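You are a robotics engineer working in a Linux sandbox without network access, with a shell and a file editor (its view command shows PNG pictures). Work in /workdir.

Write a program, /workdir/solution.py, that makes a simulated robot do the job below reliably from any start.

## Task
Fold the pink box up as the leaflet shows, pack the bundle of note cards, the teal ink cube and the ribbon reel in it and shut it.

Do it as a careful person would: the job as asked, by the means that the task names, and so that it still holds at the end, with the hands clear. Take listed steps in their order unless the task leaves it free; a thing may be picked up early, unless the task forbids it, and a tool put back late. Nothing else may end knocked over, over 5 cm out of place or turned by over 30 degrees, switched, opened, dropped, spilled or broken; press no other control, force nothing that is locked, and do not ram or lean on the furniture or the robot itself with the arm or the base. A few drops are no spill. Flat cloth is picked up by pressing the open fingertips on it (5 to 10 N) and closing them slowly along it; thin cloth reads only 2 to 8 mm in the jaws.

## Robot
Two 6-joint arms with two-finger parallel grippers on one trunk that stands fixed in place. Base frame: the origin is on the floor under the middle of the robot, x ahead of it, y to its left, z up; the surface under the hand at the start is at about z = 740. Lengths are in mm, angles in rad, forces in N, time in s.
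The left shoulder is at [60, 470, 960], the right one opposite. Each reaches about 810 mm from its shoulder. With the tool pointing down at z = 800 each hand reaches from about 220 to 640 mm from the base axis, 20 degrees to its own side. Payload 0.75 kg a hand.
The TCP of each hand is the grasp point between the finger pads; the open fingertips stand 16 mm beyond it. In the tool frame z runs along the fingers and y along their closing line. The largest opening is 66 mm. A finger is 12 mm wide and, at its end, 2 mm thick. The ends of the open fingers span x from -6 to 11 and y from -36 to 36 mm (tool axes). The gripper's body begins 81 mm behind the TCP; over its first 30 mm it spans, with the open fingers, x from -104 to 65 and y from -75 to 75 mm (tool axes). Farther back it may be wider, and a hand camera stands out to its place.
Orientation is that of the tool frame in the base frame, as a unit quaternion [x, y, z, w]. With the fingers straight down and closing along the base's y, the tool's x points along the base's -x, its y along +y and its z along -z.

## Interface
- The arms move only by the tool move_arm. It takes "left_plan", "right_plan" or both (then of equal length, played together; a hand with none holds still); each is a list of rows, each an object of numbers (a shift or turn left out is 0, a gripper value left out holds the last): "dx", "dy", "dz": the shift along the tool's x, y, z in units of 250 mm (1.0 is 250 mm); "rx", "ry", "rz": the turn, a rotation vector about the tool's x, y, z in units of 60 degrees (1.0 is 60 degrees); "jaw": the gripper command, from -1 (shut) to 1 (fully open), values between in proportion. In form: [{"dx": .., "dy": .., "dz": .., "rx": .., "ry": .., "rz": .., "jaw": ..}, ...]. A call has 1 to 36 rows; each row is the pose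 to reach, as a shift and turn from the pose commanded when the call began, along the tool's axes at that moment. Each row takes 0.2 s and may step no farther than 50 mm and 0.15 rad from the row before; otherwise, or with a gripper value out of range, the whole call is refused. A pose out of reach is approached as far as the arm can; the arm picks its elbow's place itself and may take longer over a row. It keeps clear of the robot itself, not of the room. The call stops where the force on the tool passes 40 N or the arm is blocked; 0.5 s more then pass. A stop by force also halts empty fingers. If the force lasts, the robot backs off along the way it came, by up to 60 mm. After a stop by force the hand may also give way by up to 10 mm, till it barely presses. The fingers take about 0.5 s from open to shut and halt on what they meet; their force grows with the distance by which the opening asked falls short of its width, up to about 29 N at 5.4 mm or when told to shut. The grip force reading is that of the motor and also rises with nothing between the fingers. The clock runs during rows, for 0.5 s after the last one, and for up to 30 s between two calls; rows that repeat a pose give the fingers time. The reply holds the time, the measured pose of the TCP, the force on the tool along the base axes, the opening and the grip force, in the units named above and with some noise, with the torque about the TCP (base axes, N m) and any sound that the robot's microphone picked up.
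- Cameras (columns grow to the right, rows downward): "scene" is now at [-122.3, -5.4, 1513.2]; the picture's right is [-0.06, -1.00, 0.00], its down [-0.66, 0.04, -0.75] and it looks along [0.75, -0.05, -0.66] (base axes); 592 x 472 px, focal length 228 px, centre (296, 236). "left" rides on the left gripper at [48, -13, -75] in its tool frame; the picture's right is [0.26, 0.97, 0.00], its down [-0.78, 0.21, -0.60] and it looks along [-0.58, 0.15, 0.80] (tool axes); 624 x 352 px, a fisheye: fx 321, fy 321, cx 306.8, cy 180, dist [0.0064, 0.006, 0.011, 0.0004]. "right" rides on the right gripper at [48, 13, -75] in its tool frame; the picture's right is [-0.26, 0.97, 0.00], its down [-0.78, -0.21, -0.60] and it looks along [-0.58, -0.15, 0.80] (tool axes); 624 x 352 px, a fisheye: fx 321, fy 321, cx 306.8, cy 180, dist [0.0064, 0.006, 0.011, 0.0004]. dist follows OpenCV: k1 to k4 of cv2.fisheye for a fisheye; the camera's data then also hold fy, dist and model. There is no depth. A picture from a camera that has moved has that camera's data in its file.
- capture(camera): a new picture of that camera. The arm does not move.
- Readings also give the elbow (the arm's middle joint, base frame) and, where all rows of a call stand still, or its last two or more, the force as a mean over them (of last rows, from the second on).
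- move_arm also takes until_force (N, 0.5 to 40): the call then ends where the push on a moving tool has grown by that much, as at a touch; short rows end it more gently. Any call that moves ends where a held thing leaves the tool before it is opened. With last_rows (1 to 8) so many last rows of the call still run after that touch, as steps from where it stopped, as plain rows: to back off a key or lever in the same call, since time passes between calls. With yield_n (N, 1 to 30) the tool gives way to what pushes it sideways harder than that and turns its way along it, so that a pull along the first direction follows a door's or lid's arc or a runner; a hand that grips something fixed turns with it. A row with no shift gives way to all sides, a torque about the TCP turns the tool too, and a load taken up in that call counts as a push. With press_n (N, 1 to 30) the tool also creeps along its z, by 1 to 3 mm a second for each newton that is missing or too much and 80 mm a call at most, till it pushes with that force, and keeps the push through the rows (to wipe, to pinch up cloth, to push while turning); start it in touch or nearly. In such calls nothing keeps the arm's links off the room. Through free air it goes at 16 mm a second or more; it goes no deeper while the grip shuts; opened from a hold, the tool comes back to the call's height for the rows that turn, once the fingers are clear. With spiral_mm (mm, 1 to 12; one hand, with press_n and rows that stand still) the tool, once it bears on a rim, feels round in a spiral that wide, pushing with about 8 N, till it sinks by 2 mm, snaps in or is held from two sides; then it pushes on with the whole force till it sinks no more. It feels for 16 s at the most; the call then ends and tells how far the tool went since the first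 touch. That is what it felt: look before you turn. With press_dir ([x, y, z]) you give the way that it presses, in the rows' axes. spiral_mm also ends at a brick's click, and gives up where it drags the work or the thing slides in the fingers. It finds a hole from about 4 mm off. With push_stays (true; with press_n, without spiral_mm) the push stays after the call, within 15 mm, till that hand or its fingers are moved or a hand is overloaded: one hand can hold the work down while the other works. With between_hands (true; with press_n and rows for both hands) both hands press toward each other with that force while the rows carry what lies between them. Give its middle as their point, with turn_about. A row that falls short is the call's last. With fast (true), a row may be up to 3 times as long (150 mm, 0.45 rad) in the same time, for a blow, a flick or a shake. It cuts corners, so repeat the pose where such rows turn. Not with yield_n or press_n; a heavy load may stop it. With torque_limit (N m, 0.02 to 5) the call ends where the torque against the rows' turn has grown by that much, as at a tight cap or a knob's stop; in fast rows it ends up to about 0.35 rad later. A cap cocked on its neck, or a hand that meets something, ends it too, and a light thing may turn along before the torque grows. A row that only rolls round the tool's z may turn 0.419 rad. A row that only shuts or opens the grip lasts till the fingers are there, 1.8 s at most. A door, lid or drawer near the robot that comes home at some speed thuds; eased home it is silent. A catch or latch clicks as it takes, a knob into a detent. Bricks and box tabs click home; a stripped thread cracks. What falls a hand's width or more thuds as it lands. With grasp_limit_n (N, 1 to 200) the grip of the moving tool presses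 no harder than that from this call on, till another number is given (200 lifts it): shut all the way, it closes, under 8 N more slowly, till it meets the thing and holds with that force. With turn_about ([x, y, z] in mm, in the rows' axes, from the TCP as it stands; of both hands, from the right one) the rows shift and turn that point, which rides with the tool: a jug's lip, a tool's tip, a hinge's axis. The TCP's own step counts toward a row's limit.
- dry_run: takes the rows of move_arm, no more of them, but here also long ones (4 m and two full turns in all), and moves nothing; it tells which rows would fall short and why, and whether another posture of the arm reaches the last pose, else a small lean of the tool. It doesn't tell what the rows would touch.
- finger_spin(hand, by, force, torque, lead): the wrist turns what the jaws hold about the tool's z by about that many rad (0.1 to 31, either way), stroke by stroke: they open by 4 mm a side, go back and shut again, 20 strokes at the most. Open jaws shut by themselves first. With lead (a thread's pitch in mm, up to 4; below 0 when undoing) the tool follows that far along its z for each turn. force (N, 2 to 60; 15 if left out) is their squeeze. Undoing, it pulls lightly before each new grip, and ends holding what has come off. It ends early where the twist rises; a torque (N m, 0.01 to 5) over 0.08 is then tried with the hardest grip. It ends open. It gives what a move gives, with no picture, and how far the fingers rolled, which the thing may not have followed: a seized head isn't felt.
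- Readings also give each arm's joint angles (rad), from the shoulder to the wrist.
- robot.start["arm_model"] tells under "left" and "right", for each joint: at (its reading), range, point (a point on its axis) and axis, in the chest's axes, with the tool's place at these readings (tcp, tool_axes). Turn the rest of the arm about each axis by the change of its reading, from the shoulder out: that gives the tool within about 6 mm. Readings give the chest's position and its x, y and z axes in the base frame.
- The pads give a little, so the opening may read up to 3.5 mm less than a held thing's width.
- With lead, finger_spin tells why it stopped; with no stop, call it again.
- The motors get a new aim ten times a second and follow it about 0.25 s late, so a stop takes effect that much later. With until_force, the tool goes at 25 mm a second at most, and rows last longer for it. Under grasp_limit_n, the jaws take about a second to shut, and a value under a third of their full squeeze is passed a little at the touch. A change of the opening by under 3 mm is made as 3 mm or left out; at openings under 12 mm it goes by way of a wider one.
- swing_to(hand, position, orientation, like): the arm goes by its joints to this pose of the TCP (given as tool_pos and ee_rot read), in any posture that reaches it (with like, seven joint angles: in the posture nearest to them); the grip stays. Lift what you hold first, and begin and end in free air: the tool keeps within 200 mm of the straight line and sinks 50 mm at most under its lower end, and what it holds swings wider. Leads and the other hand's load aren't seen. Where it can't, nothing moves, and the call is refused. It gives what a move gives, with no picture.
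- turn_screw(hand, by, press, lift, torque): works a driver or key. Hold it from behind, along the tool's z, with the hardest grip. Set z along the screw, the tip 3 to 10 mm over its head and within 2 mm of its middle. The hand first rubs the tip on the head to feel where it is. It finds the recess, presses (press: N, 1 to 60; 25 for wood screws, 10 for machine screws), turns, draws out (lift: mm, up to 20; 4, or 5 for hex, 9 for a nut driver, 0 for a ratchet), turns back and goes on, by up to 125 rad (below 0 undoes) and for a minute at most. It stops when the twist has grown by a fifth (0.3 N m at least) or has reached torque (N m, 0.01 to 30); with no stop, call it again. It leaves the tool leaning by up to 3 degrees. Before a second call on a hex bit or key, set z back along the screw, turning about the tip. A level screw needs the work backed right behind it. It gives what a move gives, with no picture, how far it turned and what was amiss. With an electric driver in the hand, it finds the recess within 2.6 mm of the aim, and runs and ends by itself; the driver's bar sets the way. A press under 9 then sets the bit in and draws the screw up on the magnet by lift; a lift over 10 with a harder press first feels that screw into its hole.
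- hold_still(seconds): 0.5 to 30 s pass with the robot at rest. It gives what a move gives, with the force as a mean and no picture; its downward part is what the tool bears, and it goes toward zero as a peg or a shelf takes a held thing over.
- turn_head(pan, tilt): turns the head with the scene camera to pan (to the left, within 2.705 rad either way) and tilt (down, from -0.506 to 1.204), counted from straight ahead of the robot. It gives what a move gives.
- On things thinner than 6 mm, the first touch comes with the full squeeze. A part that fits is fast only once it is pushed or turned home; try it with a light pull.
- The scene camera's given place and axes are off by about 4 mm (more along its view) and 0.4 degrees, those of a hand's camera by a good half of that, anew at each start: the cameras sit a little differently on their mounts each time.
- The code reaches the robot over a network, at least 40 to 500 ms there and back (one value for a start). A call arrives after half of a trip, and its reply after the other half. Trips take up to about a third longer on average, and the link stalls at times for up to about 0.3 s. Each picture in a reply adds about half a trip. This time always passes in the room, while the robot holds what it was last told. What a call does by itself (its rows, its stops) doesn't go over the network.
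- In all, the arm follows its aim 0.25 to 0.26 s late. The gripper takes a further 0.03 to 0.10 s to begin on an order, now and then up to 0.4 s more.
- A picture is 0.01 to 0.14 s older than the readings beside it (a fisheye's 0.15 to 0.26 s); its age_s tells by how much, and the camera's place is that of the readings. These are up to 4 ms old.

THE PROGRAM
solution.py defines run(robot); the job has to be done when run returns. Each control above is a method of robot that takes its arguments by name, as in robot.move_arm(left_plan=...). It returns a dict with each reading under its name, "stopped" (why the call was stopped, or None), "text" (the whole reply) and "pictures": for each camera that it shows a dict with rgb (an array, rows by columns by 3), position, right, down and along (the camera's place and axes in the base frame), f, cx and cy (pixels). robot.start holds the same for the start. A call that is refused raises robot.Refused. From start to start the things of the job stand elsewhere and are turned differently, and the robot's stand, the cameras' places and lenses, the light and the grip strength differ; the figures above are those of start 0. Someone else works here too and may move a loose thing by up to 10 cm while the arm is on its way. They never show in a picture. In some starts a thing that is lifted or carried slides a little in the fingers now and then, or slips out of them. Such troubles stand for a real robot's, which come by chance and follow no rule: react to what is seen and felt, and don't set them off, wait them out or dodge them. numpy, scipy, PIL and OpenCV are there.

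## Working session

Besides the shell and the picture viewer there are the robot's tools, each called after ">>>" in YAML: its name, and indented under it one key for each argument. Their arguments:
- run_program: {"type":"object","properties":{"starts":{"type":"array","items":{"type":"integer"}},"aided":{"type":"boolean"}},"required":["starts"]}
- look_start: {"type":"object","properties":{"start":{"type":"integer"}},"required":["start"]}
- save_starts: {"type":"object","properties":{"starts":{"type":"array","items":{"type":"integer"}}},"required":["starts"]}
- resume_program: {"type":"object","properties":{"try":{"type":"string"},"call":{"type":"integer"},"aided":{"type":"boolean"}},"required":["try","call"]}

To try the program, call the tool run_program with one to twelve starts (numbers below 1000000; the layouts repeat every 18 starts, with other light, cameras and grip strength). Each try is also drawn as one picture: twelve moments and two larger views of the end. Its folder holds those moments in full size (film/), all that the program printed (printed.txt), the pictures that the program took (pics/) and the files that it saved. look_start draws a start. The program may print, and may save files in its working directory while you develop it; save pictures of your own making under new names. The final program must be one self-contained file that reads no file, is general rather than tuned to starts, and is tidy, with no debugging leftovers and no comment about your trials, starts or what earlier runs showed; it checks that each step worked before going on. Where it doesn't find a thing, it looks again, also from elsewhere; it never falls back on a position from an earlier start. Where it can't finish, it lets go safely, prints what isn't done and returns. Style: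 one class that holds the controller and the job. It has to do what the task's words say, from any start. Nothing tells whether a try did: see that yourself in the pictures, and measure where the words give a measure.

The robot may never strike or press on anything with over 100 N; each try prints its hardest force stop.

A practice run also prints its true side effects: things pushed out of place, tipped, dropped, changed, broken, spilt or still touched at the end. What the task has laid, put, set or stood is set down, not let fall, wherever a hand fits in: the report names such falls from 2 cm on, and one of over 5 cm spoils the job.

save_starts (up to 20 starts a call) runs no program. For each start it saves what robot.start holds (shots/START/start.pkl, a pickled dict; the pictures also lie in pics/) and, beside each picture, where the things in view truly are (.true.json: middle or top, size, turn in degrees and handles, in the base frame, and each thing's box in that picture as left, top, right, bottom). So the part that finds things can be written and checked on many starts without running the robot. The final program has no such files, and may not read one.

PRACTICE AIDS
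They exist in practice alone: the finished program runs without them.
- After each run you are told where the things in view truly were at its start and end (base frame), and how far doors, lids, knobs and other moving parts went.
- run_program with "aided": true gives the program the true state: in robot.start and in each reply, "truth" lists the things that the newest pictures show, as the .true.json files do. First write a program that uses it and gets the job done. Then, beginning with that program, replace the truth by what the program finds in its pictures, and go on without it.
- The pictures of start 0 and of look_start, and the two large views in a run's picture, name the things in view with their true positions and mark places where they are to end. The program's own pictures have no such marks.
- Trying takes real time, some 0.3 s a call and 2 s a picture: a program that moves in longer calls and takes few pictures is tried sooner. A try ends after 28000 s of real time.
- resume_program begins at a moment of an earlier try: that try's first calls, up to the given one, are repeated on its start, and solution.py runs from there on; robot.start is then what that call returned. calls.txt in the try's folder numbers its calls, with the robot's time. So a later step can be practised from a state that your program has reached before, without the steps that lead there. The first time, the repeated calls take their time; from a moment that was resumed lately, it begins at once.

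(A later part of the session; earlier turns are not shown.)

View /tmp/t.png

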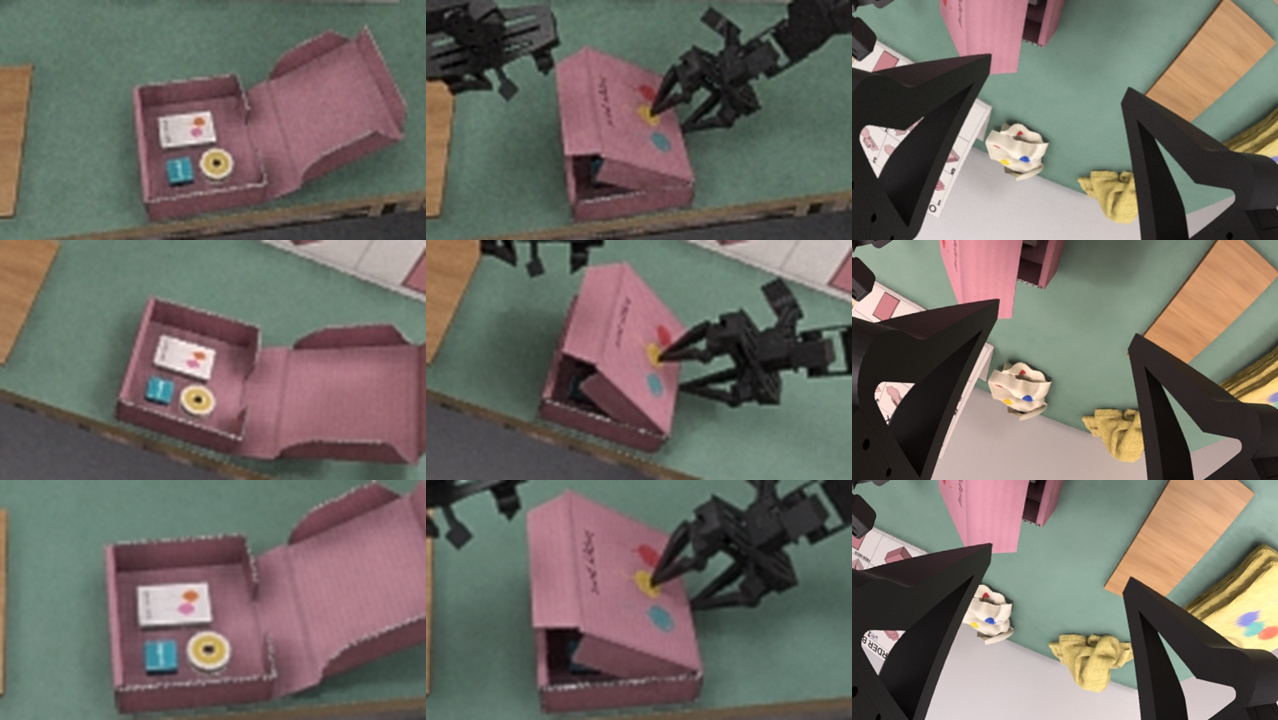

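```bash
cd /workdir; cat -n dev/packer.py | sed -n 1,420p
```

```text
     1	"""Folds the pink mailer box, packs the three goods in it and shuts it.
     2	
     3	One filter holds the box's place, the angle of every crease and the errors of the arms and cameras. It is
     4	kept up to date by matching the card's outline to pictures. The job is planned in the box's own frame: u runs
     5	across the box (away from the robot), v towards its front wall, z up from the table. Lengths are in mm,
     6	forces in N and the angles of creases and tools in degrees.
     7	"""
     8	import itertools
     9	import re
    10	
    11	import cv2
    12	import numpy as np
    13	from scipy.spatial.transform import Rotation as Rot
    14	
    15	LEFT, RIGHT = HANDS = ('left', 'right')
    16	OTHER = {LEFT: RIGHT, RIGHT: LEFT}
    17	TABLE = 740.0
    18	BOARD = 9.0
    19	CARD = 3.0
    20	WALL = 57.0
    21	OPEN = 66.0
    22	FREE = (0, 0, 0)
    23	UP = np.array([0, 0, 1.])
    24	REACH = 790.0
    25	NEAREST = 310.0
    26	TRIES = 5
    27	
    28	# The arm's moving joints, and how far each one trails its command (rad).
    29	JOINTS = [0, 1, 3, 4, 5, 6]
    30	SAG = np.array([0, -3.3, -1.5, -7, -4, 0]) / 1e3            # per N m of weight
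    31	PLAY = np.array([2.8, 9.5, 4.5, 3.1, 3.2, 3.8]) / 1e3       # by friction
    32	LOAD_PLAY = np.array([0, 1.65, 1.1, 0, 0, 0]) / 1e3         # more friction per N m
    33	GIVE = np.array([6, 3.8, 3, 28, 8, 28]) / 1e3               # per N m of push
    34	
    35	
    36	def both(half):
    37	    return half + [(-u, v) for u, v in half[::-1]]
    38	
    39	
    40	# The flat blank. Each panel has a parent, the coordinate that is constant along its crease, the value of
    41	# that coordinate, and an outline. su and sv are the signs of u and v on which a panel lies.
    42	PANELS = {
    43	    'floor': (None, 'v', 0, both([(91.5, 81.6), (91.5, -81.6)])),
    44	    'front': ('floor', 'v', 81.6, both([(93, 134.8), (93, 81.6)])),
    45	    'rim': ('front', 'v', 134.8, both([(90, 141.4), (90, 134.8)])),
    46	    'inner': ('rim', 'v', 141.4, both([(33, 194), (35, 197), (66, 197), (68, 194), (85.5, 194), (89, 141.4)])),
    47	    'back': ('floor', 'v', -81.6, both([(90, -81.6), (90, -134.8)])),
    48	    'lid': ('back', 'v', -134.8, both([(87.5, -134.8), (87.5, -288.5)])),
    49	    'flap': ('lid', 'v', -288.5, both([(82, -288.5), (71, -333)])),
    50	    **{('side', su): ('floor', 'u', su * 91.5, [(su * u, v) for u, v in [
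    51	        (91.5, 79.5), (145, 79.5), (145, -79.5), (91.5, -79.5)]]) for su in (1, -1)},
    52	    **{('wing', su): ('lid', 'u', su * 87.3, [(su * u, v) for u, v in [
    53	        (87.3, -143), (98, -147), (108, -155), (120, -170), (132, -191), (132, -265), (87.3, -281)]])
    54	       for su in (1, -1)},
    55	    **{('ear', su, sv): (('side', su), 'v', sv * 78.2, [(su * u, sv * v) for u, v in [
    56	        (94.5, 78.2), (94.5, 139.5), (133, 139.5), (143, 118), (143, 78.2)]]) for su in (1, -1) for sv in (1, -1)},
    57	}
    58	CREASES = list(PANELS)[1:]
    59	
    60	# The goods: width in the jaws, length, and place in the box.
    61	CARDS, CUBE, REEL = 'bundle of note cards', 'teal ink cube', 'ribbon reel'
    62	GOODS = {CARDS: (52, 80, (31, 10)), CUBE: (34, 34, (-35, 32)), REEL: (46, 46, (-32, -24))}
    63	GOODS_HEIGHT = 16.0
    64	MAT_COLOUR = (115, 160, 135)
    65	
    66	# Layout of the filter's state, with the doubt in each quantity at the start.
    67	BOX = slice(0, 3)
    68	OFFSET = {LEFT: slice(3, 9), RIGHT: slice(15, 21)}
    69	MOUNT = {LEFT: slice(9, 15), RIGHT: slice(21, 27), 'scene': slice(27, 33)}
    70	ANGLES = slice(33, 33 + len(CREASES))
    71	ARM_SPREAD = [.02, .02, .03, .05, .04, .05] + [2.5] * 3 + [.004] * 3
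    72	SPREAD = np.array([30, 30, .15] + ARM_SPREAD * 2 + [4, 4, 5] + [.007] * 3 + [.3] * len(CREASES))
    73	SHAKE = np.array([.4] * 3 + [.002] * 3)
    74	
    75	# Where the box stands (base x, y) while its sides are folded, and from the front wall on.
    76	FIRST_PLACE = (411, -186)
    77	SECOND_PLACE = (350, -82)
    78	
    79	
    80	class Trouble(Exception):
    81	    """A step did not go as it should."""
    82	
    83	
    84	def turn(axis, degrees):
    85	    return Rot.from_euler(axis, degrees, degrees=True).as_matrix()
    86	
    87	
    88	def spin(vector):
    89	    return cv2.Rodrigues(np.asarray(vector, float))[0]
    90	
    91	
    92	def log(rotation):
    93	    return Rot.from_matrix(rotation).as_rotvec()
    94	
    95	
    96	def cos_sin(degrees):
    97	    return np.cos(np.radians(degrees)), np.sin(np.radians(degrees))
    98	
    99	
   100	def tool(to_v=0, to_u=0, roll=0):
   101	    """Fingers down, rolled about the upright, the tips then leant towards +v and +u."""
   102	    return turn('x', to_v) @ turn('y', -to_u) @ turn('z', roll) @ np.diag([-1., 1, -1])
   103	
   104	
   105	def spring_back(angle):
   106	    """Where a crease comes to rest after it has been held at angle for some seconds."""
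   107	    return .62 * (angle - 6)
   108	
   109	
   110	def project(cam, points):
   111	    x, y, z = np.moveaxis((points - cam['position']) @ cam['axes'], -1, 0)
   112	    if cam.get('model') != 'fisheye':
   113	        scale = cam['f'] / np.maximum(z, 1)
   114	        return np.stack([cam['cx'] + x * scale, cam['cy'] + y * scale], -1)
   115	    radius = np.hypot(x, y) + 1e-9
   116	    angle = np.minimum(np.arctan2(radius, z), 1.6)
   117	    scale = angle * np.polyval([*cam['dist'][::-1], 1], angle ** 2) / radius
   118	    return np.stack([cam['cx'] + cam['f'] * x * scale, cam['cy'] + cam['fy'] * y * scale], -1)
   119	
   120	
   121	def sample(image, pixels):
   122	    x, y = np.moveaxis(pixels, -1, 0).astype(np.float32)
   123	    return cv2.remap(image.astype(np.float32), x, y, cv2.INTER_LINEAR)
   124	
   125	
   126	def level_grid(us, vs, height):
   127	    return np.stack(np.meshgrid(us, vs, [height], indexing='ij'), -1)[:, :, 0]
   128	
   129	
   130	def morph(mask, how, size):
   131	    return cv2.morphologyEx(mask.astype(np.uint8), how, np.ones((size, size), np.uint8)) > 0
   132	
   133	
   134	def along_outline(outline, spacing=5):
   135	    """Points on a closed outline, with the outward normal at each."""
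   136	    corners = np.array(outline, float)
   137	    sides = np.roll(corners, -1, 0) - corners
   138	    sense = np.sign(np.sum(corners[:, 0] * sides[:, 1] - corners[:, 1] * sides[:, 0]))
   139	    points, normals = [], []
   140	    for corner, side in zip(corners, sides):
   141	        length = np.linalg.norm(side)
   142	        count = max(1, int(length / spacing))
   143	        points += [corner + side * k / count for k in range(count)]
   144	        normals += [sense * np.array([side[1], -side[0]]) / length * (k > 0) for k in range(count)]
   145	    return np.pad(points, ((0, 0), (0, 1))), np.pad(normals, ((0, 0), (0, 1)))
   146	
   147	
   148	OUTLINES = {name: along_outline(panel[3]) for name, panel in PANELS.items()}
   149	
   150	
   151	def fold(angles):
   152	    """Rotation and shift that take each panel from the flat blank to its place in the box frame."""
   153	    frames = {None: (np.eye(3), CARD / 2 * UP)}
   154	    for name, (parent, across, place, _) in PANELS.items():
   155	        angle = np.radians(angles.get(name, 0)) * np.sign(place)
   156	        crease, axis = ((place, 0, 0), (0, -angle, 0)) if across == 'u' else ((0, place, 0), (angle, 0, 0))
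   157	        rotation, shift = frames[parent]
   158	        own = rotation @ spin(axis)
   159	        frames[name] = (own, shift + (rotation - own) @ crease)
   160	    return frames
   161	
   162	
   163	def on_panel(name, point, angles):
   164	    """Where a point of the flat blank lies when it is folded."""
   165	    rotation, shift = fold(angles)[name]
   166	    return rotation @ point + shift
   167	
   168	
   169	def faces(eye, angles):
   170	    """For each panel the outline of the face that a camera sees, and its outward normals."""
   171	    frames = fold(angles)
   172	    for name, (points, normals) in OUTLINES.items():
   173	        rotation, shift = frames[name]
   174	        points = points @ rotation.T + shift
   175	        towards = rotation[:, 2] * np.sign((eye['position'] - points[0]) @ rotation[:, 2])
   176	        yield points + towards * CARD / 2, normals @ rotation.T
   177	
   178	
   179	def silhouette(eye, angles, shape):
   180	    mask = np.zeros(shape, np.uint8)
   181	    for face, _ in faces(eye, angles):
   182	        cv2.fillPoly(mask, [np.round(project(eye, face) * 8).astype(np.int32)], 1, shift=3)
   183	    return mask.astype(np.float32)
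   184	
   185	
   186	def inside(middle):
   187	    return abs(middle[0]) < 72 and abs(middle[1]) < 65
   188	
   189	
   190	def top_of(name, heading, step):
   191	    """How bright, teal and yellow a thing and the ground round it look from above."""
   192	    width, length, _ = GOODS[name]
   193	    span = np.arange(-(length * .6 + 8), length * .6 + 8.1, step)
   194	    along, across, _ = np.moveaxis(level_grid(span - span.mean(), span - span.mean(), 0) @ turn('z', heading), -1, 0)
   195	    radius = np.hypot(along, across)
   196	    body = (np.abs(along) < length / 2) & (np.abs(across) < width / 2)
   197	    layers = {CARDS: (.85 * body, 0 * body, 0 * body), CUBE: (0 * body, body, 0 * body),
   198	              REEL: ((7 < radius) & (radius < 23), 0 * body, (7 < radius) & (radius < 17))}[name]
   199	    return cv2.GaussianBlur(np.dstack(layers).astype(np.float32), (0, 0), 1.5)
   200	
   201	
   202	class Packer:
   203	    """The controller and the job."""
   204	
   205	    def __init__(self, robot):
   206	        self.robot = robot
   207	        self.reading = robot.start
   208	        self.arm = {}
   209	        for hand in HANDS:
   210	            model = robot.start['arm_model'][hand]
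   211	            chest = np.array(robot.start['chest position'])
   212	            arm = {key: np.array(model[key])[JOINTS] for key in ('at', 'range', 'point', 'axis')}
   213	            arm['axis'] /= np.linalg.norm(arm['axis'], axis=1, keepdims=True)
   214	            arm['point'] += chest
   215	            arm['tcp'] = model['tcp'] + chest
   216	            arm['tool'] = Rot.from_matrix(np.array(model['tool_axes']).T).as_matrix()
   217	            self.arm[hand] = arm
   218	        self.state = np.zeros(len(SPREAD))
   219	        self.cover = np.diag(SPREAD ** 2)
   220	        self.unsure = set()                                      # creases that have been worked since the last look
   221	        self.command = {hand: (self.read_pose(hand)[0] + 2.5 * UP, tool()) for hand in HANDS}
   222	        self.aim = {hand: self.joints(hand) for hand in HANDS}   # the motor angles that the command is meant to give
   223	        self.lead = {hand: np.zeros((2, 6)) for hand in HANDS}   # learnt lag of each joint, going back and forth
   224	        self.push = {hand: np.zeros(3) for hand in HANDS}
   225	        self.gap = {hand: OPEN for hand in HANDS}
   226	        self.squeeze = {hand: 0 for hand in HANDS}
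   227	        self.finger = {hand: 0 for hand in HANDS}                # the working finger: -1, 1, or 0 for between them
   228	        self.clicks = 0
   229	        self.first_place = FIRST_PLACE
   230	
   231	    # ------------------------------------------------------------------ kinematics
   232	
   233	    def chain(self, hand, q):
   234	        """Place and axes of the tool, and a point and the direction of each joint's axis."""
   235	        arm = self.arm[hand]
   236	        rotation, shift, points, axes = np.eye(3), np.zeros(3), [], []
   237	        for point, axis, angle in zip(arm['point'], arm['axis'], q - arm['at']):
   238	            points.append(rotation @ point + shift)
   239	            axes.append(rotation @ axis)
   240	            step = spin(axes[-1] * angle)
   241	            rotation, shift = step @ rotation, step @ (shift - points[-1]) + points[-1]
   242	        return rotation @ arm['tcp'] + shift, rotation @ arm['tool'], np.array(points), np.array(axes)
   243	
   244	    def solve(self, hand, place, rotation, q):
   245	        """Joint angles near q for a pose of the tool, or None where it is out of reach."""
   246	        for _ in range(60):
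   247	            now, axes_now, points, axes = self.chain(hand, q)
   248	            error = np.r_[place - now, 200 * log(rotation @ axes_now.T)]
   249	            if np.linalg.norm(error) < .05:
   250	                break
   251	            slope = np.vstack([np.cross(axes, now - points).T, 200 * axes.T])
   252	            step = np.linalg.solve(slope.T @ slope + 25 * np.eye(6), slope.T @ error)
   253	            q = np.clip(q + step * min(1, .3 / np.abs(step).max()), *self.arm[hand]['range'].T)
   254	        return q if np.linalg.norm(error) < 1 else None
   255	
   256	    def read_pose(self, hand):
   257	        return np.array(self.reading[hand + '_tool_pos']), Rot.from_quat(self.reading[hand + '_ee_rot']).as_matrix()
   258	
   259	    def opening(self, hand):
   260	        return self.reading[hand + '_finger_gap']
   261	
   262	    def joints(self, hand):
   263	        """The joint angles that the motors read."""
   264	        q = np.array(self.reading[hand + '_joint angles'])[JOINTS]
   265	        exact = self.solve(hand, *self.read_pose(hand), q)
   266	        return q if exact is None else exact
   267	
   268	    def box_frame(self, state=None):
   269	        x, y, yaw = (self.state if state is None else state)[BOX]
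   270	        return np.array([x, y, TABLE]), spin(yaw * UP)
   271	
   272	    def from_base(self, point, axes=np.eye(3)):
   273	        """A pose given as base x, y and height over the table, in the box frame."""
   274	        origin, box = self.box_frame()
   275	        return (point + TABLE * UP - origin) @ box, box.T @ axes
   276	
   277	    def tip_offset(self, hand, gap):
   278	        """The working point: between the fingertips, or the inner edge of one of them."""
   279	        return np.array([3, self.finger[hand] * max(gap, 0) / 2, 16])
   280	
   281	    def tip_pose(self, hand, q, gap, state=None):
   282	        """Working point and axes of the tool in the box frame, for motor angles q."""
   283	        state = self.state if state is None else state
   284	        place, rotation = self.chain(hand, q + state[OFFSET[hand]])[:2]
   285	        origin, box = self.box_frame(state)
   286	        return (place + rotation @ self.tip_offset(hand, gap) - origin) @ box, box.T @ rotation
   287	
   288	    def tip(self, hand):
   289	        return self.tip_pose(hand, self.joints(hand), self.opening(hand))[0]
   290	
   291	    def clearance(self, hand, state=None):
   292	        """Height of the lowest corner of the fingertips over the table."""
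   293	        gap = self.opening(hand)
   294	        tip, axes = self.tip_pose(hand, self.joints(hand), gap, state)
   295	        middle = tip - axes[:, 1] * self.finger[hand] * gap / 2
   296	        return middle[2] - 5 * abs(axes[2, 0]) - (gap / 2 + 1.7) * abs(axes[2, 1])
   297	
   298	    def motor_angles(self, hand, tip, rotation, gap, near):
   299	        origin, box = self.box_frame()
   300	        place = origin + box @ (tip - rotation @ self.tip_offset(hand, gap))
   301	        offset = self.state[OFFSET[hand]]
   302	        q = self.solve(hand, place, box @ rotation, near + offset)
   303	        return None if q is None else q - offset
   304	
   305	    def posture(self, hand, tip, axes, gap=OPEN):
   306	        """Motor angles for a pose with the wrist unflipped and room to spare, or None."""
   307	        for roll in (0, -2, 2):
   308	            near = np.array([self.aim[hand][0], .6, 1, 0, 1.5, roll])
   309	            q = self.motor_angles(hand, np.array(tip, float), axes, gap, near)
   310	            if q is not None and q[1] < 1.17 and q[2] > .25 and abs(q[3]) < 1.5 and q[4] > 0:
   311	                return q
   312	        return None
   313	
   314	    def stretch(self, hand, spot, axes, heights=(-10, 110)):
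   315	        """The axes, leant further away from the shoulder where a spot is out of reach without that."""
   316	        for extra in range(0, 21, 3):
   317	            leant = turn('x', -extra if hand == LEFT else extra) @ axes
   318	            if all(self.posture(hand, (*spot, z), leant) is not None for z in heights):
   319	                return leant
   320	        raise Trouble(f'the {hand} hand cannot reach {np.round(spot)}')
   321	
   322	    def room(self, hand, poses):
   323	        """How near to the end of its range (rad) the wrist comes along poses; negative if they are out of reach."""
   324	        q, least = self.posture(hand, *poses[0], CARD), np.inf
   325	        for tip, axes in poses:
   326	            q = None if q is None else self.motor_angles(hand, tip, axes, CARD, q)
   327	            if q is None:
   328	                return -1
   329	            least = min(least, np.abs(self.arm[hand]['range'][-1] - q[-1]).min())
   330	        return least
   331	
   332	    def overdrive(self, hand, q, going, tip_push):
   333	        """The pose to command so that the soft joints get to q and give the push asked."""
   334	        place, _, points, axes = self.chain(hand, q)
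   335	        masses = ((.8, (points[1] + points[2]) / 2, 1), (.5, (points[2] + points[4]) / 2, 2),
   336	                  (.9, .6 * points[4] + .4 * place, 5))
   337	
   338	        def torque(point, force):
   339	            return (np.cross(point - points, force) * axes).sum(1) / 1e3
   340	
   341	        weight = sum(torque(point, -9.81 * mass * UP) * (np.arange(6) <= last) for mass, point, last in masses)
   342	        work = torque(place, self.box_frame()[1] @ tip_push)
   343	        back, forth = self.lead[hand]
   344	        return self.chain(hand, q + GIVE * work + SAG * weight + going * (PLAY + LOAD_PLAY * np.abs(weight - work))
   345	                          + back + (forth - back) * (going + 1) / 2)[:2]
   346	
   347	    # ------------------------------------------------------------------ motion
   348	
   349	    def move(self, step=20, dwell=1, **routes):
   350	        """Runs routes of (tip, axes, gap, push) in the box frame; what is None or left out stays as it is."""
   351	        stations = {hand: [] for hand in routes}
   352	        last = {hand: (*self.tip_pose(hand, self.aim[hand], self.gap[hand]), self.gap[hand], self.push[hand])
   353	                for hand in routes}
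   354	        for legs in zip(*routes.values()):
   355	            ends = {hand: [old if new is None else np.array(new, float)
   356	                           for old, new in zip(last[hand], [*leg, None, None, None])]
   357	                    for hand, leg in zip(routes, legs)}
   358	            count = int(np.ceil(max(max(np.linalg.norm(end[0] - last[hand][0]) / step,
   359	                                        np.linalg.norm(log(last[hand][1].T @ end[1])) / .11,
   360	                                        np.linalg.norm(end[3] - last[hand][3]) / 4, 1)
   361	                                    for hand, end in ends.items())))
   362	            for hand, (tip, axes, gap, push) in ends.items():
   363	                tip0, axes0, gap0, push0 = last[hand]
   364	                stations[hand] += [(tip0 + (tip - tip0) * t, axes0 @ spin(log(axes0.T @ axes) * t),
   365	                                    gap0 + (gap - gap0) * t, push0 + (push - push0) * t)
   366	                                   for t in np.arange(1, count + 1) / count]
   367	            last = ends
   368	        plans, aims, going = {}, {}, {}
   369	        for hand, route in stations.items():
   370	            plans[hand], going[hand] = [], np.zeros(6)
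   371	            q = self.aim[hand] if self.push[hand].any() else self.joints(hand)
   372	            for tip, axes, gap, push in route + route[-1:] * dwell:
   373	                before, q = q, self.motor_angles(hand, tip, axes, gap, q)
   374	                if q is None:
   375	                    raise Trouble(f'the {hand} hand cannot reach {tip.round()}')
   376	                going[hand] = np.clip(going[hand] + (q - before) / .002, -1, 1)
   377	                plans[hand].append((*self.overdrive(hand, q, going[hand], push), gap))
   378	            plans[hand].append((*self.overdrive(hand, q, going[hand] * push.any(), push), gap))
   379	            aims[hand] = q
   380	        for hand in routes:
   381	            self.aim[hand], self.gap[hand], self.push[hand] = aims[hand], last[hand][2], last[hand][3]
   382	        self.play(plans)
   383	        for hand in routes:
   384	            if not self.push[hand].any():
   385	                lag = np.clip(aims[hand] - self.joints(hand), -.01, .01) * (np.abs(going[hand]) > .9)
   386	                self.lead[hand] += lag * np.array([.3 - .15 * going[hand], .3 + .15 * going[hand]])
   387	
   388	    def row(self, hand, place, axes, gap):
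   389	        place0, axes0 = self.command[hand]
   390	        jaw = -1 if self.squeeze[hand] else np.clip(2 * gap / OPEN - 1, -1, 1)
   391	        values = np.r_[(place - place0) @ axes0 / 250, log(axes0.T @ axes) / np.radians(60), jaw]
   392	        return dict(zip(('dx', 'dy', 'dz', 'rx', 'ry', 'rz', 'jaw'), values.tolist()))
   393	
   394	    def play(self, plans):
   395	        """Sends commanded poses as rows, splitting steps that would be too long."""
   396	        rows = {hand: [self.command[hand]] for hand in plans}
   397	        sources = []
   398	        for index, poses in enumerate(zip(*plans.values())):
   399	            steps = [(rows[hand][-1], place - rows[hand][-1][0], log(rows[hand][-1][1].T @ axes), gap)
   400	                     for hand, (place, axes, gap) in zip(plans, poses)]
   401	            count = 1 + int(max(max(np.linalg.norm(shift) / 48, np.linalg.norm(twist) / .145)
   402	                                for _, shift, twist, _ in steps))
   403	            sources += [index] * count
   404	            for hand, (row, shift, twist, gap) in zip(plans, steps):
   405	                rows[hand] += [(row[0] + shift * t, row[1] @ spin(twist * t), gap)
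   406	                               for t in np.arange(1, count + 1) / count]
   407	        for first in range(0, len(sources), 36):
   408	            parts = {hand: rows[hand][first + 1:first + 37] for hand in plans}
   409	            self.reading = self.robot.move_arm(
   410	                **{hand + '_plan': [self.row(hand, *pose) for pose in part] for hand, part in parts.items()},
   411	                grasp_limit_n=max(self.squeeze[hand] for hand in plans) or 200)
   412	            self.command.update({hand: part[-1][:2] for hand, part in parts.items()})
   413	            self.clicks += self.reading['text'].count('click')
   414	            why = self.reading['stopped'] or ''
   415	            if why or 'out of reach' in self.reading['text']:
   416	                # A stop takes the command of both hands back to where they are.
   417	                rest = {hand: plans.get(hand) or [(*self.command[hand], self.gap[hand])] * (sources[-1] + 1)
   418	                        for hand in (HANDS if why else plans)}
   419	                self.command.update({hand: self.read_pose(hand) for hand in rest})
   420	                row = re.search(r'row (\d+) \((\w+) hand', why)
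```

```bash
cd /workdir; cat -n dev/packer.py | sed -n 420,830p
```

```text
   420	                row = re.search(r'row (\d+) \((\w+) hand', why)
   421	                if 'left the tool' in why and row and not self.squeeze[row[2]]:
   422	                    return self.play({hand: plan[sources[first + int(row[1]) - 1]:] for hand, plan in rest.items()})
   423	                for hand in rest:
   424	                    self.aim[hand], self.push[hand] = self.joints(hand), np.zeros(3)
   425	                raise Trouble(why or 'a pose was out of reach')
   426	
   427	    def go(self, hand, *legs, **how):
   428	        self.move(**{hand: legs}, **how)
   429	
   430	    def shove(self, hand, *legs, step=5):
   431	        """Goes leg by leg, and gives up where the hand is held back."""
   432	        for leg in legs:
   433	            self.go(hand, leg, step=step)
   434	            if np.linalg.norm(self.tip(hand) - leg[0]) > 10:
   435	                raise Trouble(f'the {hand} hand is held back')
   436	
   437	    def press(self, hand, force):
   438	        self.go(hand, (None, None, None, force))
   439	
   440	    def wait(self, seconds):
   441	        self.reading = self.robot.hold_still(seconds=seconds)
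   442	
   443	    def grip(self, hand, gap, squeeze=0):
   444	        """Sets the opening at once, or shuts the fingers with a limited force."""
   445	        self.gap[hand], self.squeeze[hand] = gap, squeeze
   446	        self.play({hand: [(*self.command[hand], gap)] * 2})
   447	
   448	    def check_grip(self, hand, what, least=1):
   449	        if self.opening(hand) < least:
   450	            raise Trouble(f'the {what} is not in the {hand} hand')
   451	
   452	    def outer(self, hand, axes, way):
   453	        """Makes the finger that lies towards way the working one."""
   454	        self.finger[hand] = 1 if axes[:, 1] @ way > 0 else -1
   455	
   456	    def rise(self, hand, height):
   457	        u, v, z = self.tip(hand)
   458	        self.go(hand, ((u, v, z), None, None, FREE), ((u, v, max(z, height)),))
   459	
   460	    def travel(self, hand, tip, axes, gap=None, over=80):
   461	        """Goes to a pose through the free air, turning the wrist the way that its range allows."""
   462	        gap = self.gap[hand] if gap is None else gap
   463	        end = self.posture(hand, (*tip[:2], max(tip[2], over)), axes, gap)
   464	        if end is None:
   465	            raise Trouble(f'the {hand} hand cannot reach {np.round(tip)}')
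   466	        if self.tip(hand)[2] < over - 5:
   467	            self.rise(hand, over)
   468	        start, legs = self.joints(hand), []
   469	        for t in np.linspace(0, 1, 2 + int(np.abs(end - start).max() / .1))[1:]:
   470	            point, turned = self.tip_pose(hand, start + (end - start) * t, gap)
   471	            legs.append(((*point[:2], max(point[2], over)), turned, gap))
   472	        self.go(hand, *legs, (tip, axes), step=35, dwell=2)
   473	
   474	    def over_lid(self):
   475	        return self.place('flap', (0, -333))[2] + 25
   476	
   477	    def park(self, hand):
   478	        """Takes a hand out of the other one's way and out of the head camera's view."""
   479	        self.finger[hand] = 0
   480	        tip, axes = self.from_base((300, 400, 210) if hand == LEFT else (360, -480, 220), tool(0, 0, -60))
   481	        if np.linalg.norm(self.tip(hand) - tip) > 25:
   482	            self.travel(hand, tip, axes, over=110 if hand == LEFT else max(110, self.over_lid()))
   483	
   484	    def feel(self, hand, u, v, height, force=5):
   485	        """Feels down for a surface at about that height; returns the height of the tip on it."""
   486	        self.go(hand, ((u, v, height + 10), None, None, FREE))
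   487	        aim = height + self.tip(hand)[2] - self.clearance(hand) - 2
   488	        for _ in range(8):
   489	            self.go(hand, ((u, v, aim), None, None, -force * UP), step=3)
   490	            if self.tip(hand)[2] > aim + 1:
   491	                return self.tip(hand)[2]
   492	            aim = self.tip(hand)[2] - 3
   493	        raise Trouble(f'the {hand} hand felt no surface')
   494	
   495	    def land(self, hand, u, v, height=0, force=5):
   496	        """Feels down for a surface of known height, which refines the arm's model too."""
   497	        self.feel(hand, u, v, height, force)
   498	        miss = self.clearance(hand) - height
   499	        slope = np.array([(self.clearance(hand, self.state + nudge) - height - miss) / nudge.sum()
   500	                          for nudge in np.diag(SPREAD / 100)])
   501	        doubt = slope @ self.cover @ slope + .7 ** 2
   502	        if miss ** 2 < 16 * doubt:
   503	            gain = self.cover @ slope / doubt
   504	            self.state, self.cover = self.state - gain * miss, self.cover - np.outer(gain, slope @ self.cover)
   505	        return self.tip(hand)[2]
   506	
   507	    # ------------------------------------------------------------------ sight
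   508	
   509	    def angles(self, state=None):
   510	        return dict(zip(CREASES, (self.state if state is None else state)[ANGLES]))
   511	
   512	    def angle(self, crease):
   513	        return self.angles()[crease]
   514	
   515	    def place(self, panel, point):
   516	        return on_panel(panel, (*point, 0), self.angles())
   517	
   518	    def assume(self, crease, angle, spread=8):
   519	        index = ANGLES.start + CREASES.index(crease)
   520	        self.cover[index] = self.cover[:, index] = 0
   521	        self.state[index], self.cover[index, index] = angle, spread ** 2
   522	
   523	    def loosen(self, spread, *creases):
   524	        for crease in creases:
   525	            self.assume(crease, self.angle(crease), spread)
   526	
   527	    def expect(self, crease, angle):
   528	        """Notes where a crease should come to rest; the next look tries other angles as well."""
   529	        self.assume(crease, angle)
   530	        self.unsure.add(crease)
   531	
   532	    def picture(self, name):
   533	        """A new picture with its camera. 'clear' marks where it shows the card or the mat under it."""
   534	        shot = self.robot.capture(camera=name)['pictures'][name]
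   535	        red, green, blue = cv2.split(cv2.GaussianBlur(shot['rgb'].astype(np.float32), (0, 0), .7))
   536	        light, rose = red + green + blue + 1, red + blue - 2 * green
   537	        dark = (light < .4 * np.percentile(light, 80)) & (np.abs(rose) < 20)
   538	        pink, mat = (rose > .06 * light) & ~dark, (rose < -.045 * light) & (green > red) & ~dark
   539	        clear = morph(pink | mat, cv2.MORPH_CLOSE, 11) & ~morph(morph(dark, cv2.MORPH_OPEN, 7), cv2.MORPH_DILATE, 7)
   540	        return dict(shot, name=name, position=np.array(shot['position']), q=name in HANDS and self.joints(name),
   541	                    axes=np.array([shot[key] for key in ('right', 'down', 'along')]).T,
   542	                    rose=rose, dark=dark, pink=pink, mat=mat, clear=clear, vote=pink.astype(np.float32) - mat)
   543	
   544	    def eye(self, cam, state=None, shake=np.zeros(6)):
   545	        """The camera where the estimated joint offsets and mount put it, in the box frame."""
   546	        state = self.state if state is None else state
   547	        name = cam['name']
   548	        mount = state[MOUNT[name]] + shake
   549	        position, axes, frame = cam['position'], cam['axes'], cam['axes']
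   550	        if name in HANDS:
   551	            read, read_axes = self.chain(name, cam['q'])[:2]
   552	            place, frame = self.chain(name, cam['q'] + state[OFFSET[name]])[:2]
   553	            position, axes = place + frame @ read_axes.T @ (position - read), frame @ read_axes.T @ axes
   554	        origin, box = self.box_frame(state)
   555	        return dict(cam, position=(position + frame @ mount[:3] - origin) @ box, axes=box.T @ axes @ spin(mount[3:]))
   556	
   557	    def search(self, cam):
   558	        """Finds the box's rough place anywhere on the table, by its silhouette."""
   559	        step, half, best = 5, 75, (-np.inf, None)
   560	        span = np.arange(-2 * half, 2 * half + 1) * step
   561	        swing = 60 if self.state[BOX].any() else 180
   562	        for yaw in self.state[2] + np.radians(np.arange(-swing, swing, 4)):
   563	            state = np.r_[FIRST_PLACE, yaw, self.state[BOX.stop:]]
   564	            eye = self.eye(cam, state)
   565	            u, v, z = eye['position']
   566	            plumb = dict(position=eye['position'], axes=tool(0, 0, -90), f=z / step,
   567	                         cx=half + v / step, cy=half + u / step)
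   568	            votes = cv2.matchTemplate(sample(cam['vote'], project(eye, level_grid(span, span, 0))),
   569	                                      silhouette(plumb, self.angles(), (2 * half + 1,) * 2), cv2.TM_CCORR)
   570	            if votes.max() > best[0]:
   571	                shift = (np.array(np.unravel_index(votes.argmax(), votes.shape)) - half) * step
   572	                best = votes.max(), np.r_[FIRST_PLACE + spin(yaw * UP)[:2, :2] @ shift, yaw]
   573	        self.state[BOX] = best[1]
   574	        self.cover[BOX] = self.cover[:, BOX] = 0
   575	        self.cover[BOX, BOX] = np.diag(SPREAD[BOX] ** 2)
   576	
   577	    def scan(self, cams):
   578	        """Sets the unsure creases to the angles whose silhouette suits the pictures best."""
   579	        if not self.unsure:
   580	            return
   581	        creases, angles, eyes = list(self.unsure), self.angles(), [self.eye(cam) for cam in cams]
   582	        expected = np.array([angles[crease] for crease in creases])
   583	
   584	        def merit(trial):
   585	            drawn = {**angles, **dict(zip(creases, trial))}
   586	            area = sum((silhouette(eye, drawn, eye['vote'].shape) * eye['vote']).sum()
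   587	                       * (np.linalg.norm(eye['position']) / eye['f']) ** 2 for eye in eyes)
   588	            return area - 4 * np.abs(trial - expected).sum() - 400 * (trial != expected).any()
   589	
   590	        choices = np.linspace(0, 100, min(26, int(300 ** (1 / len(creases)))))
   591	        trials = [expected, *map(np.array, itertools.product(choices, repeat=len(creases)))]
   592	        for crease, angle in zip(creases, max(trials, key=merit)):
   593	            self.assume(crease, angle)
   594	
   595	    def fit(self, cam, least=15):
   596	        """Matches the card's outline to a picture and updates the filter; False if they do not agree."""
   597	        size = len(self.state)
   598	        prior = np.r_[self.state, np.zeros(6)]
   599	        known = np.diag(np.r_[np.zeros(size), SHAKE ** -2.])
   600	        known[:size, :size] = np.linalg.inv(self.cover)
   601	        nudges = np.diag(np.r_[SPREAD, SHAKE] / 100)
   602	
   603	        def view(x):
   604	            return self.eye(cam, x[:size], x[size:]), self.angles(x)
   605	
   606	        def outline(x, outward=0):
   607	            eye, angles = view(x)
   608	            return project(eye, np.vstack([face + outward * out for face, out in faces(eye, angles)]))
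   609	
   610	        x = prior
   611	        for radius in (25, 15, 10, 6, 4, 4) if cam['name'] in HANDS else (8, 6, 4, 3, 3):
   612	            pixels = outline(x)
   613	            across = (np.roll(pixels, -1, 0) - pixels) @ [[0, 1], [-1, 0]]
   614	            outward = np.sign((across * (outline(x, 1) - pixels)).sum(1))
   615	            across *= (outward / (np.linalg.norm(across, axis=1) + 1e-9))[:, None]
   616	            beside = pixels[:, None] + across[:, None] * np.array([[-3.], [3]])
   617	            drawn = sample(silhouette(*view(x), cam['pink'].shape), beside)
   618	            due = (drawn[:, 0] > .9) & (drawn[:, 1] < .1) & (sample(cam['clear'], beside).min(1) > .9)
   619	            steps = np.arange(-radius - 3, radius + 3.1, .5)
   620	            lines = pixels[:, None] + across[:, None] * steps[:, None]
   621	            rose, pink, clear = (sample(cam[key], lines) for key in ('rose', 'pink', 'clear'))
   622	            drop = (rose[:, 4:-8] - rose[:, 8:-4]).clip(0)
   623	            score = drop * (pink[:, :-12] > .9) * (pink[:, 12:] < .1) * (clear[:, 12:] > .9)
   624	            weight = drop ** 2 * (np.abs(np.arange(score.shape[1]) - score.argmax(1)[:, None]) <= 3)
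   625	            found = pixels + across * (weight @ steps[6:-6] / (weight.sum(1) + 1e-9))[:, None]
   626	            seen = due & (score.max(1) > 15)
   627	            slope = np.array([((outline(x + d) - pixels) * across).sum(1)[seen] / d.sum() for d in nudges]).T
   628	            for _ in range(4):
   629	                miss = ((outline(x) - found) * across).sum(1)[seen]
   630	                trust = .5 / (1 + (miss / (radius / 6)) ** 2)
   631	                total = known + slope.T @ (slope * trust[:, None])
   632	                x = x - np.linalg.solve(total, slope.T @ (trust * miss) + known @ (x - prior))
   633	        matched = (np.abs(miss) < 1.5).sum()
   634	        self.shown = (pixels, found, due, seen, matched)  #D
   635	        if matched < max(least, .6 * due.sum()):
   636	            return False
   637	        self.state, self.cover = x[:size], np.linalg.inv(total)[:size, :size]
   638	        return True
   639	
   640	    def look(self, *hands):
   641	        """Brings the filter up to date from the head's camera and from those of the hands named."""
   642	        cams = [self.picture(name) for name in ('scene', *hands)]
   643	        self.cover[BOX, BOX] += np.diag([3, 3, .02]) ** 2
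   644	        self.scan(cams)
   645	        if not self.fit(cams[0]):
   646	            raise Trouble('the box is not as it should be')
   647	        for cam in cams[1:]:
   648	            self.fit(cam)
   649	        self.unsure.clear()
   650	
   651	    def lookouts(self, hand):
   652	        """Pictures of the table: from the head, then from a hand that goes along over it."""
   653	        yield self.picture('scene')
   654	        for y, x in itertools.product((-300, -150, 0) if hand == RIGHT else (250, 100, -50), (350, 480)):
   655	            pose = self.from_base((x, y, 260), tool(-20 if hand == LEFT else 20, 20))
   656	            if self.posture(hand, *pose) is not None:
   657	                self.travel(hand, *pose, OPEN, over=250)
   658	                yield self.picture(hand)
   659	
   660	    def survey(self):
   661	        """Clears the view and finds the box afresh."""
   662	        for hand in HANDS:
   663	            self.park(hand)
   664	        before = self.state.copy(), self.cover.copy()
   665	        for cam in self.lookouts(RIGHT):
   666	            for _ in range(2):
   667	                self.scan([cam])
   668	                self.search(cam)
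   669	                self.scan([cam])
   670	                if self.fit(cam, least=100):
   671	                    return self.park(RIGHT)
   672	            self.state, self.cover = before[0].copy(), before[1].copy()
   673	        raise Trouble('the box is not to be seen')
   674	
   675	    def spot(self, name, cam, near=None):
   676	        """The middle and heading of one of the goods in a picture, or None."""
   677	        step = 2 if near is None else 1
   678	        middle, half = (self.from_base((430, 50, 0))[0], 400) if near is None else (near, 130)
   679	        us, vs = (centre + np.arange(-half, half + 1, step) for centre in middle[:2])
   680	        ground = np.median(cam['rgb'][cam['mat']], 0) if cam['mat'].sum() > 500 else MAT_COLOUR
   681	        points = level_grid(us, vs, BOARD + GOODS_HEIGHT)
   682	        red, green, blue = cv2.split(sample(cam['rgb'] / ground * MAT_COLOUR, project(self.eye(cam), points)))
   683	        shine = np.minimum(red, green)
   684	        around = cv2.medianBlur(np.where(shine < 80, 125, shine).clip(0, 255).astype(np.uint8), 140 // step + 1)
   685	        hues = np.dstack([(shine / around - 1.2) / .2,
   686	                          ((np.minimum(green, blue) - red) / (green + 30) - .2) / .25,
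   687	                          ((np.minimum(red, green) - blue) / (green + 30) - .28) / .2]).clip(0, 1).astype(np.float32)
   688	        hues[np.linalg.norm(points - self.from_base(self.arm[LEFT]['point'][0] * (1, 1, 0))[0], axis=2) > REACH] = 0
   689	        best = (.35, None)
   690	        for heading in {CARDS: range(-90, 90, 4), CUBE: range(-45, 45, 5), REEL: [0]}[name]:
   691	            top = top_of(name, heading, step)
   692	            match = 1 - cv2.matchTemplate(hues, top, cv2.TM_SQDIFF) / (top ** 2).sum()
   693	            if match.max() > best[0]:
   694	                row, column = np.array(np.unravel_index(match.argmax(), match.shape)) + (len(top) - 1) / 2
   695	                best = match.max(), (np.array([us[0] + row * step, vs[0] + column * step]), heading)
   696	        self.info = best[0]  #D
   697	        return best[1]
   698	
   699	    def free_to(self):
   700	        """How far to the left (base y) the mat is bare ahead of the box's first place."""
   701	        cam = self.picture('scene')
   702	        ys = np.arange(-60, 100, 2)
   703	        ground = self.from_base(level_grid(FIRST_PLACE[0] + np.arange(-90, 91, 2), ys, BOARD))[0]
   704	        taken = sample(~(cam['pink'] | cam['mat'] | cam['dark']), project(self.eye(cam), ground)) > .5
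   705	        return ys[morph(taken, cv2.MORPH_OPEN, 11).any(0)].min(initial=ys[-1])
   706	
   707	    # ------------------------------------------------------------------ placing the box
   708	
   709	    def calibrate(self):
   710	        """Shows the blank to both hands' cameras from several postures, which reveals the arms' errors."""
   711	        views = {RIGHT: [((0, -200, 130), tool(0, 0, -90)), ((0, -280, 70), tool(-20)), ((60, -100, 70), tool()),
   712	                         ((0, -150, 130), tool(0, 0, 90)), ((-90, 100, 70), tool(20, 0, 90)),
   713	                         ((60, 100, 90), tool(20, 0, -90))],
   714	                 LEFT: [((0, 150, 130), tool(-25, 8, -75)), ((-70, 240, 70), tool(8)),
   715	                        ((0, 160, 130), tool(-14, 5, 90)), ((-20, 30, 70), tool(-35, 14, 75)),
   716	                        ((-20, 70, 70), tool(-30, 12))]}
   717	        self.settle(self.first_place)
   718	        for hand, poses in views.items():
   719	            for tip, axes in poses:
   720	                if self.posture(hand, tip, axes) is not None:
   721	                    self.travel(hand, tip, axes, OPEN, over=60)
   722	                    self.look(hand)
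   723	            self.park(hand)
   724	
   725	    def find(self):
   726	        self.survey()
   727	        self.first_place = FIRST_PLACE[0], min(FIRST_PLACE[1], self.free_to() - 215)
   728	
   729	    def settle(self, place, slack=11):
   730	        """Brings the box to a place on the table, square to the robot."""
   731	        for _ in range(4):
   732	            if np.linalg.norm(self.state[:2] - place) < slack and abs(self.state[2]) < slack / 170:
   733	                return
   734	            for hand in HANDS:
   735	                self.park(hand)
   736	            if self.angle(('side', -1)) < 60:
   737	                self.drag(place)
   738	            elif self.angle('inner') < 60:
   739	                self.slide(place, RIGHT, (-93, -10, 26), tool(0, 3, -90), CARD)
   740	            else:
   741	                self.slide(place, LEFT, (0, 78, 35), tool(0, 22), 9)
   742	            self.state[BOX] = *place, 0
   743	            self.cover[BOX, BOX] += np.diag([8, 8, .04]) ** 2
   744	            self.survey()
   745	        raise Trouble('the box does not go to its place')
   746	
   747	    def purchase(self, hand, v, place):
   748	        """A spot on the blank, with the tool's axes, at which a hand can press both here and at place."""
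   749	        origin, box = self.box_frame()
   750	        for u, lean in itertools.product((0, 55, -55), (1, .6, 1.3) if hand == LEFT else (0, -.6, -1)):
   751	            axes = box.T @ tool(-27 * lean, 15 * abs(lean), -65 if hand == LEFT else -90)
   752	            ends = (u, v), self.from_base((*np.add(place, (u, v)), 0))[0][:2]
   753	            if (np.linalg.norm((origin + box @ (u, v, 0))[:2]) > NEAREST and
   754	                    all(self.posture(hand, (*end, z), axes) is not None for end in ends for z in (-15, 120))):
   755	                return (u, v), axes
   756	        raise Trouble(f'the {hand} hand cannot reach the blank')
   757	
   758	    def drag(self, place):
   759	        """Slides the flat blank under the fingertips of both hands, in short legs that follow the table's height."""
   760	        spots, ways = {}, {}
   761	        for hand, v in ((LEFT, 160), (RIGHT, -200)):
   762	            spots[hand], axes = self.purchase(hand, v, place)
   763	            self.travel(hand, (*spots[hand], 110), axes, OPEN, over=110)
   764	            self.look(hand)
   765	        for hand, spot in spots.items():
   766	            self.go(hand, ((*spot, 60), None, 0))
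   767	            self.land(hand, *spot, CARD)
   768	            ways[hand] = self.from_base((*np.add(place, spot), 0))[0] - (*spot, 0)
   769	        for share in np.linspace(0, 1, 2 + int(max(map(np.linalg.norm, ways.values())) / 24)):
   770	            ends = {hand: (*spots[hand], self.tip(hand)[2]) + share * way for hand, way in ways.items()}
   771	            self.move(step=8, **{hand: [(ends[hand], None, None, 3 * way / (np.linalg.norm(way) + 2) - 7 * UP)]
   772	                                 for hand, way in ways.items()})
   773	            # A fingertip that drops or lags has slid off the blank.
   774	            if share and any(np.linalg.norm((self.tip(hand) - ends[hand]) * (1, 1, 3)) > 7 for hand in HANDS):
   775	                break
   776	        for hand in HANDS:
   777	            self.rise(hand, 110)
   778	
   779	    def slide(self, place, hand, tip, axes, width):
   780	        """Slides the box by one of its walls."""
   781	        self.take_wall(hand, tip, axes, width)
   782	        self.go(hand, self.from_base(np.add(tip, (*place, 0)), axes), step=10, dwell=2)
   783	        self.grip(hand, 24)
   784	        self.rise(hand, 80)
   785	
   786	    def take_wall(self, hand, tip, axes, width):
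   787	        self.finger[hand] = 0
   788	        self.travel(hand, (*tip[:2], 80), axes, 36)
   789	        self.look(hand)
   790	        self.shove(hand, (tip,), step=10)
   791	        self.grip(hand, width, 10 + width)
   792	        self.check_grip(hand, 'wall', width / 3)
   793	
   794	    def hold(self, hand, u, v, axes, force=17):
   795	        """Keeps the box in place with shut fingers pressed on it."""
   796	        self.park(OTHER[hand])
   797	        self.finger[hand] = 0
   798	        self.travel(hand, (u, v, 80), self.stretch(hand, (u, v), axes), 0)
   799	        self.look()
   800	        self.go(hand, ((u, v, self.land(hand, u, v, CARD)), None, None, -force * UP))
   801	
   802	    # ------------------------------------------------------------------ folding
   803	
   804	    def stroke(self, hand, edge, inward, lever, axes, course):
   805	        """Pushes a fingertip against a flat panel's edge and takes it up; course has rows of angle, depth and push."""
   806	        holder, inward, start = OTHER[hand], np.array([*inward, 0.]), np.array([*edge, 0.])
   807	        angles, depths, forces = np.array(course, float).T
   808	
   809	        def leg(angle):
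   810	            c, s = cos_sin(angle)
   811	            radius = lever - np.interp(angle, angles, depths)
   812	            push = np.interp(angle, angles, forces) * inward + min(lever * s / 4 - 1, 1) * UP
   813	            return start + (lever - radius * c) * inward + radius * s * UP, None, None, push
   814	
   815	        self.go(hand, (start - 12 * inward + 25 * UP, axes), step=10)
   816	        start[2] = self.land(hand, *(start - 9 * inward)[:2], force=3)
   817	        self.press(holder, min(0, 4 - forces[0]) * inward - 22 * UP)
   818	        self.go(hand, (start + depths[0] * inward, None, None, 3 * inward - 3 * UP), step=3)
   819	        self.press(hand, forces[0] * inward - 2 * UP)
   820	        first = np.degrees(2 / lever)
   821	        for part in ((first,), (2 * first,), np.linspace(3 * first, angles[-1], 12)):
   822	            self.go(hand, *map(leg, part), step=3 if lever < 100 or angles[-1] < 50 else 7)
   823	        self.wait(3)
   824	        self.press(holder, -17 * UP)
   825	        self.go(hand, (start - 12 * inward + self.tip(hand)[2] * UP, None, None, FREE), step=10)
   826	
   827	    def lift(self, hand, crease, edge, inward, lever, ways, enough):
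   828	        """Lifts a flat panel off the table, stroke by stroke, till it stands at enough.
   829	
   830	        ways holds the tool's axes and the course for a panel that lies flat, and for one with a gap under its edge.
```

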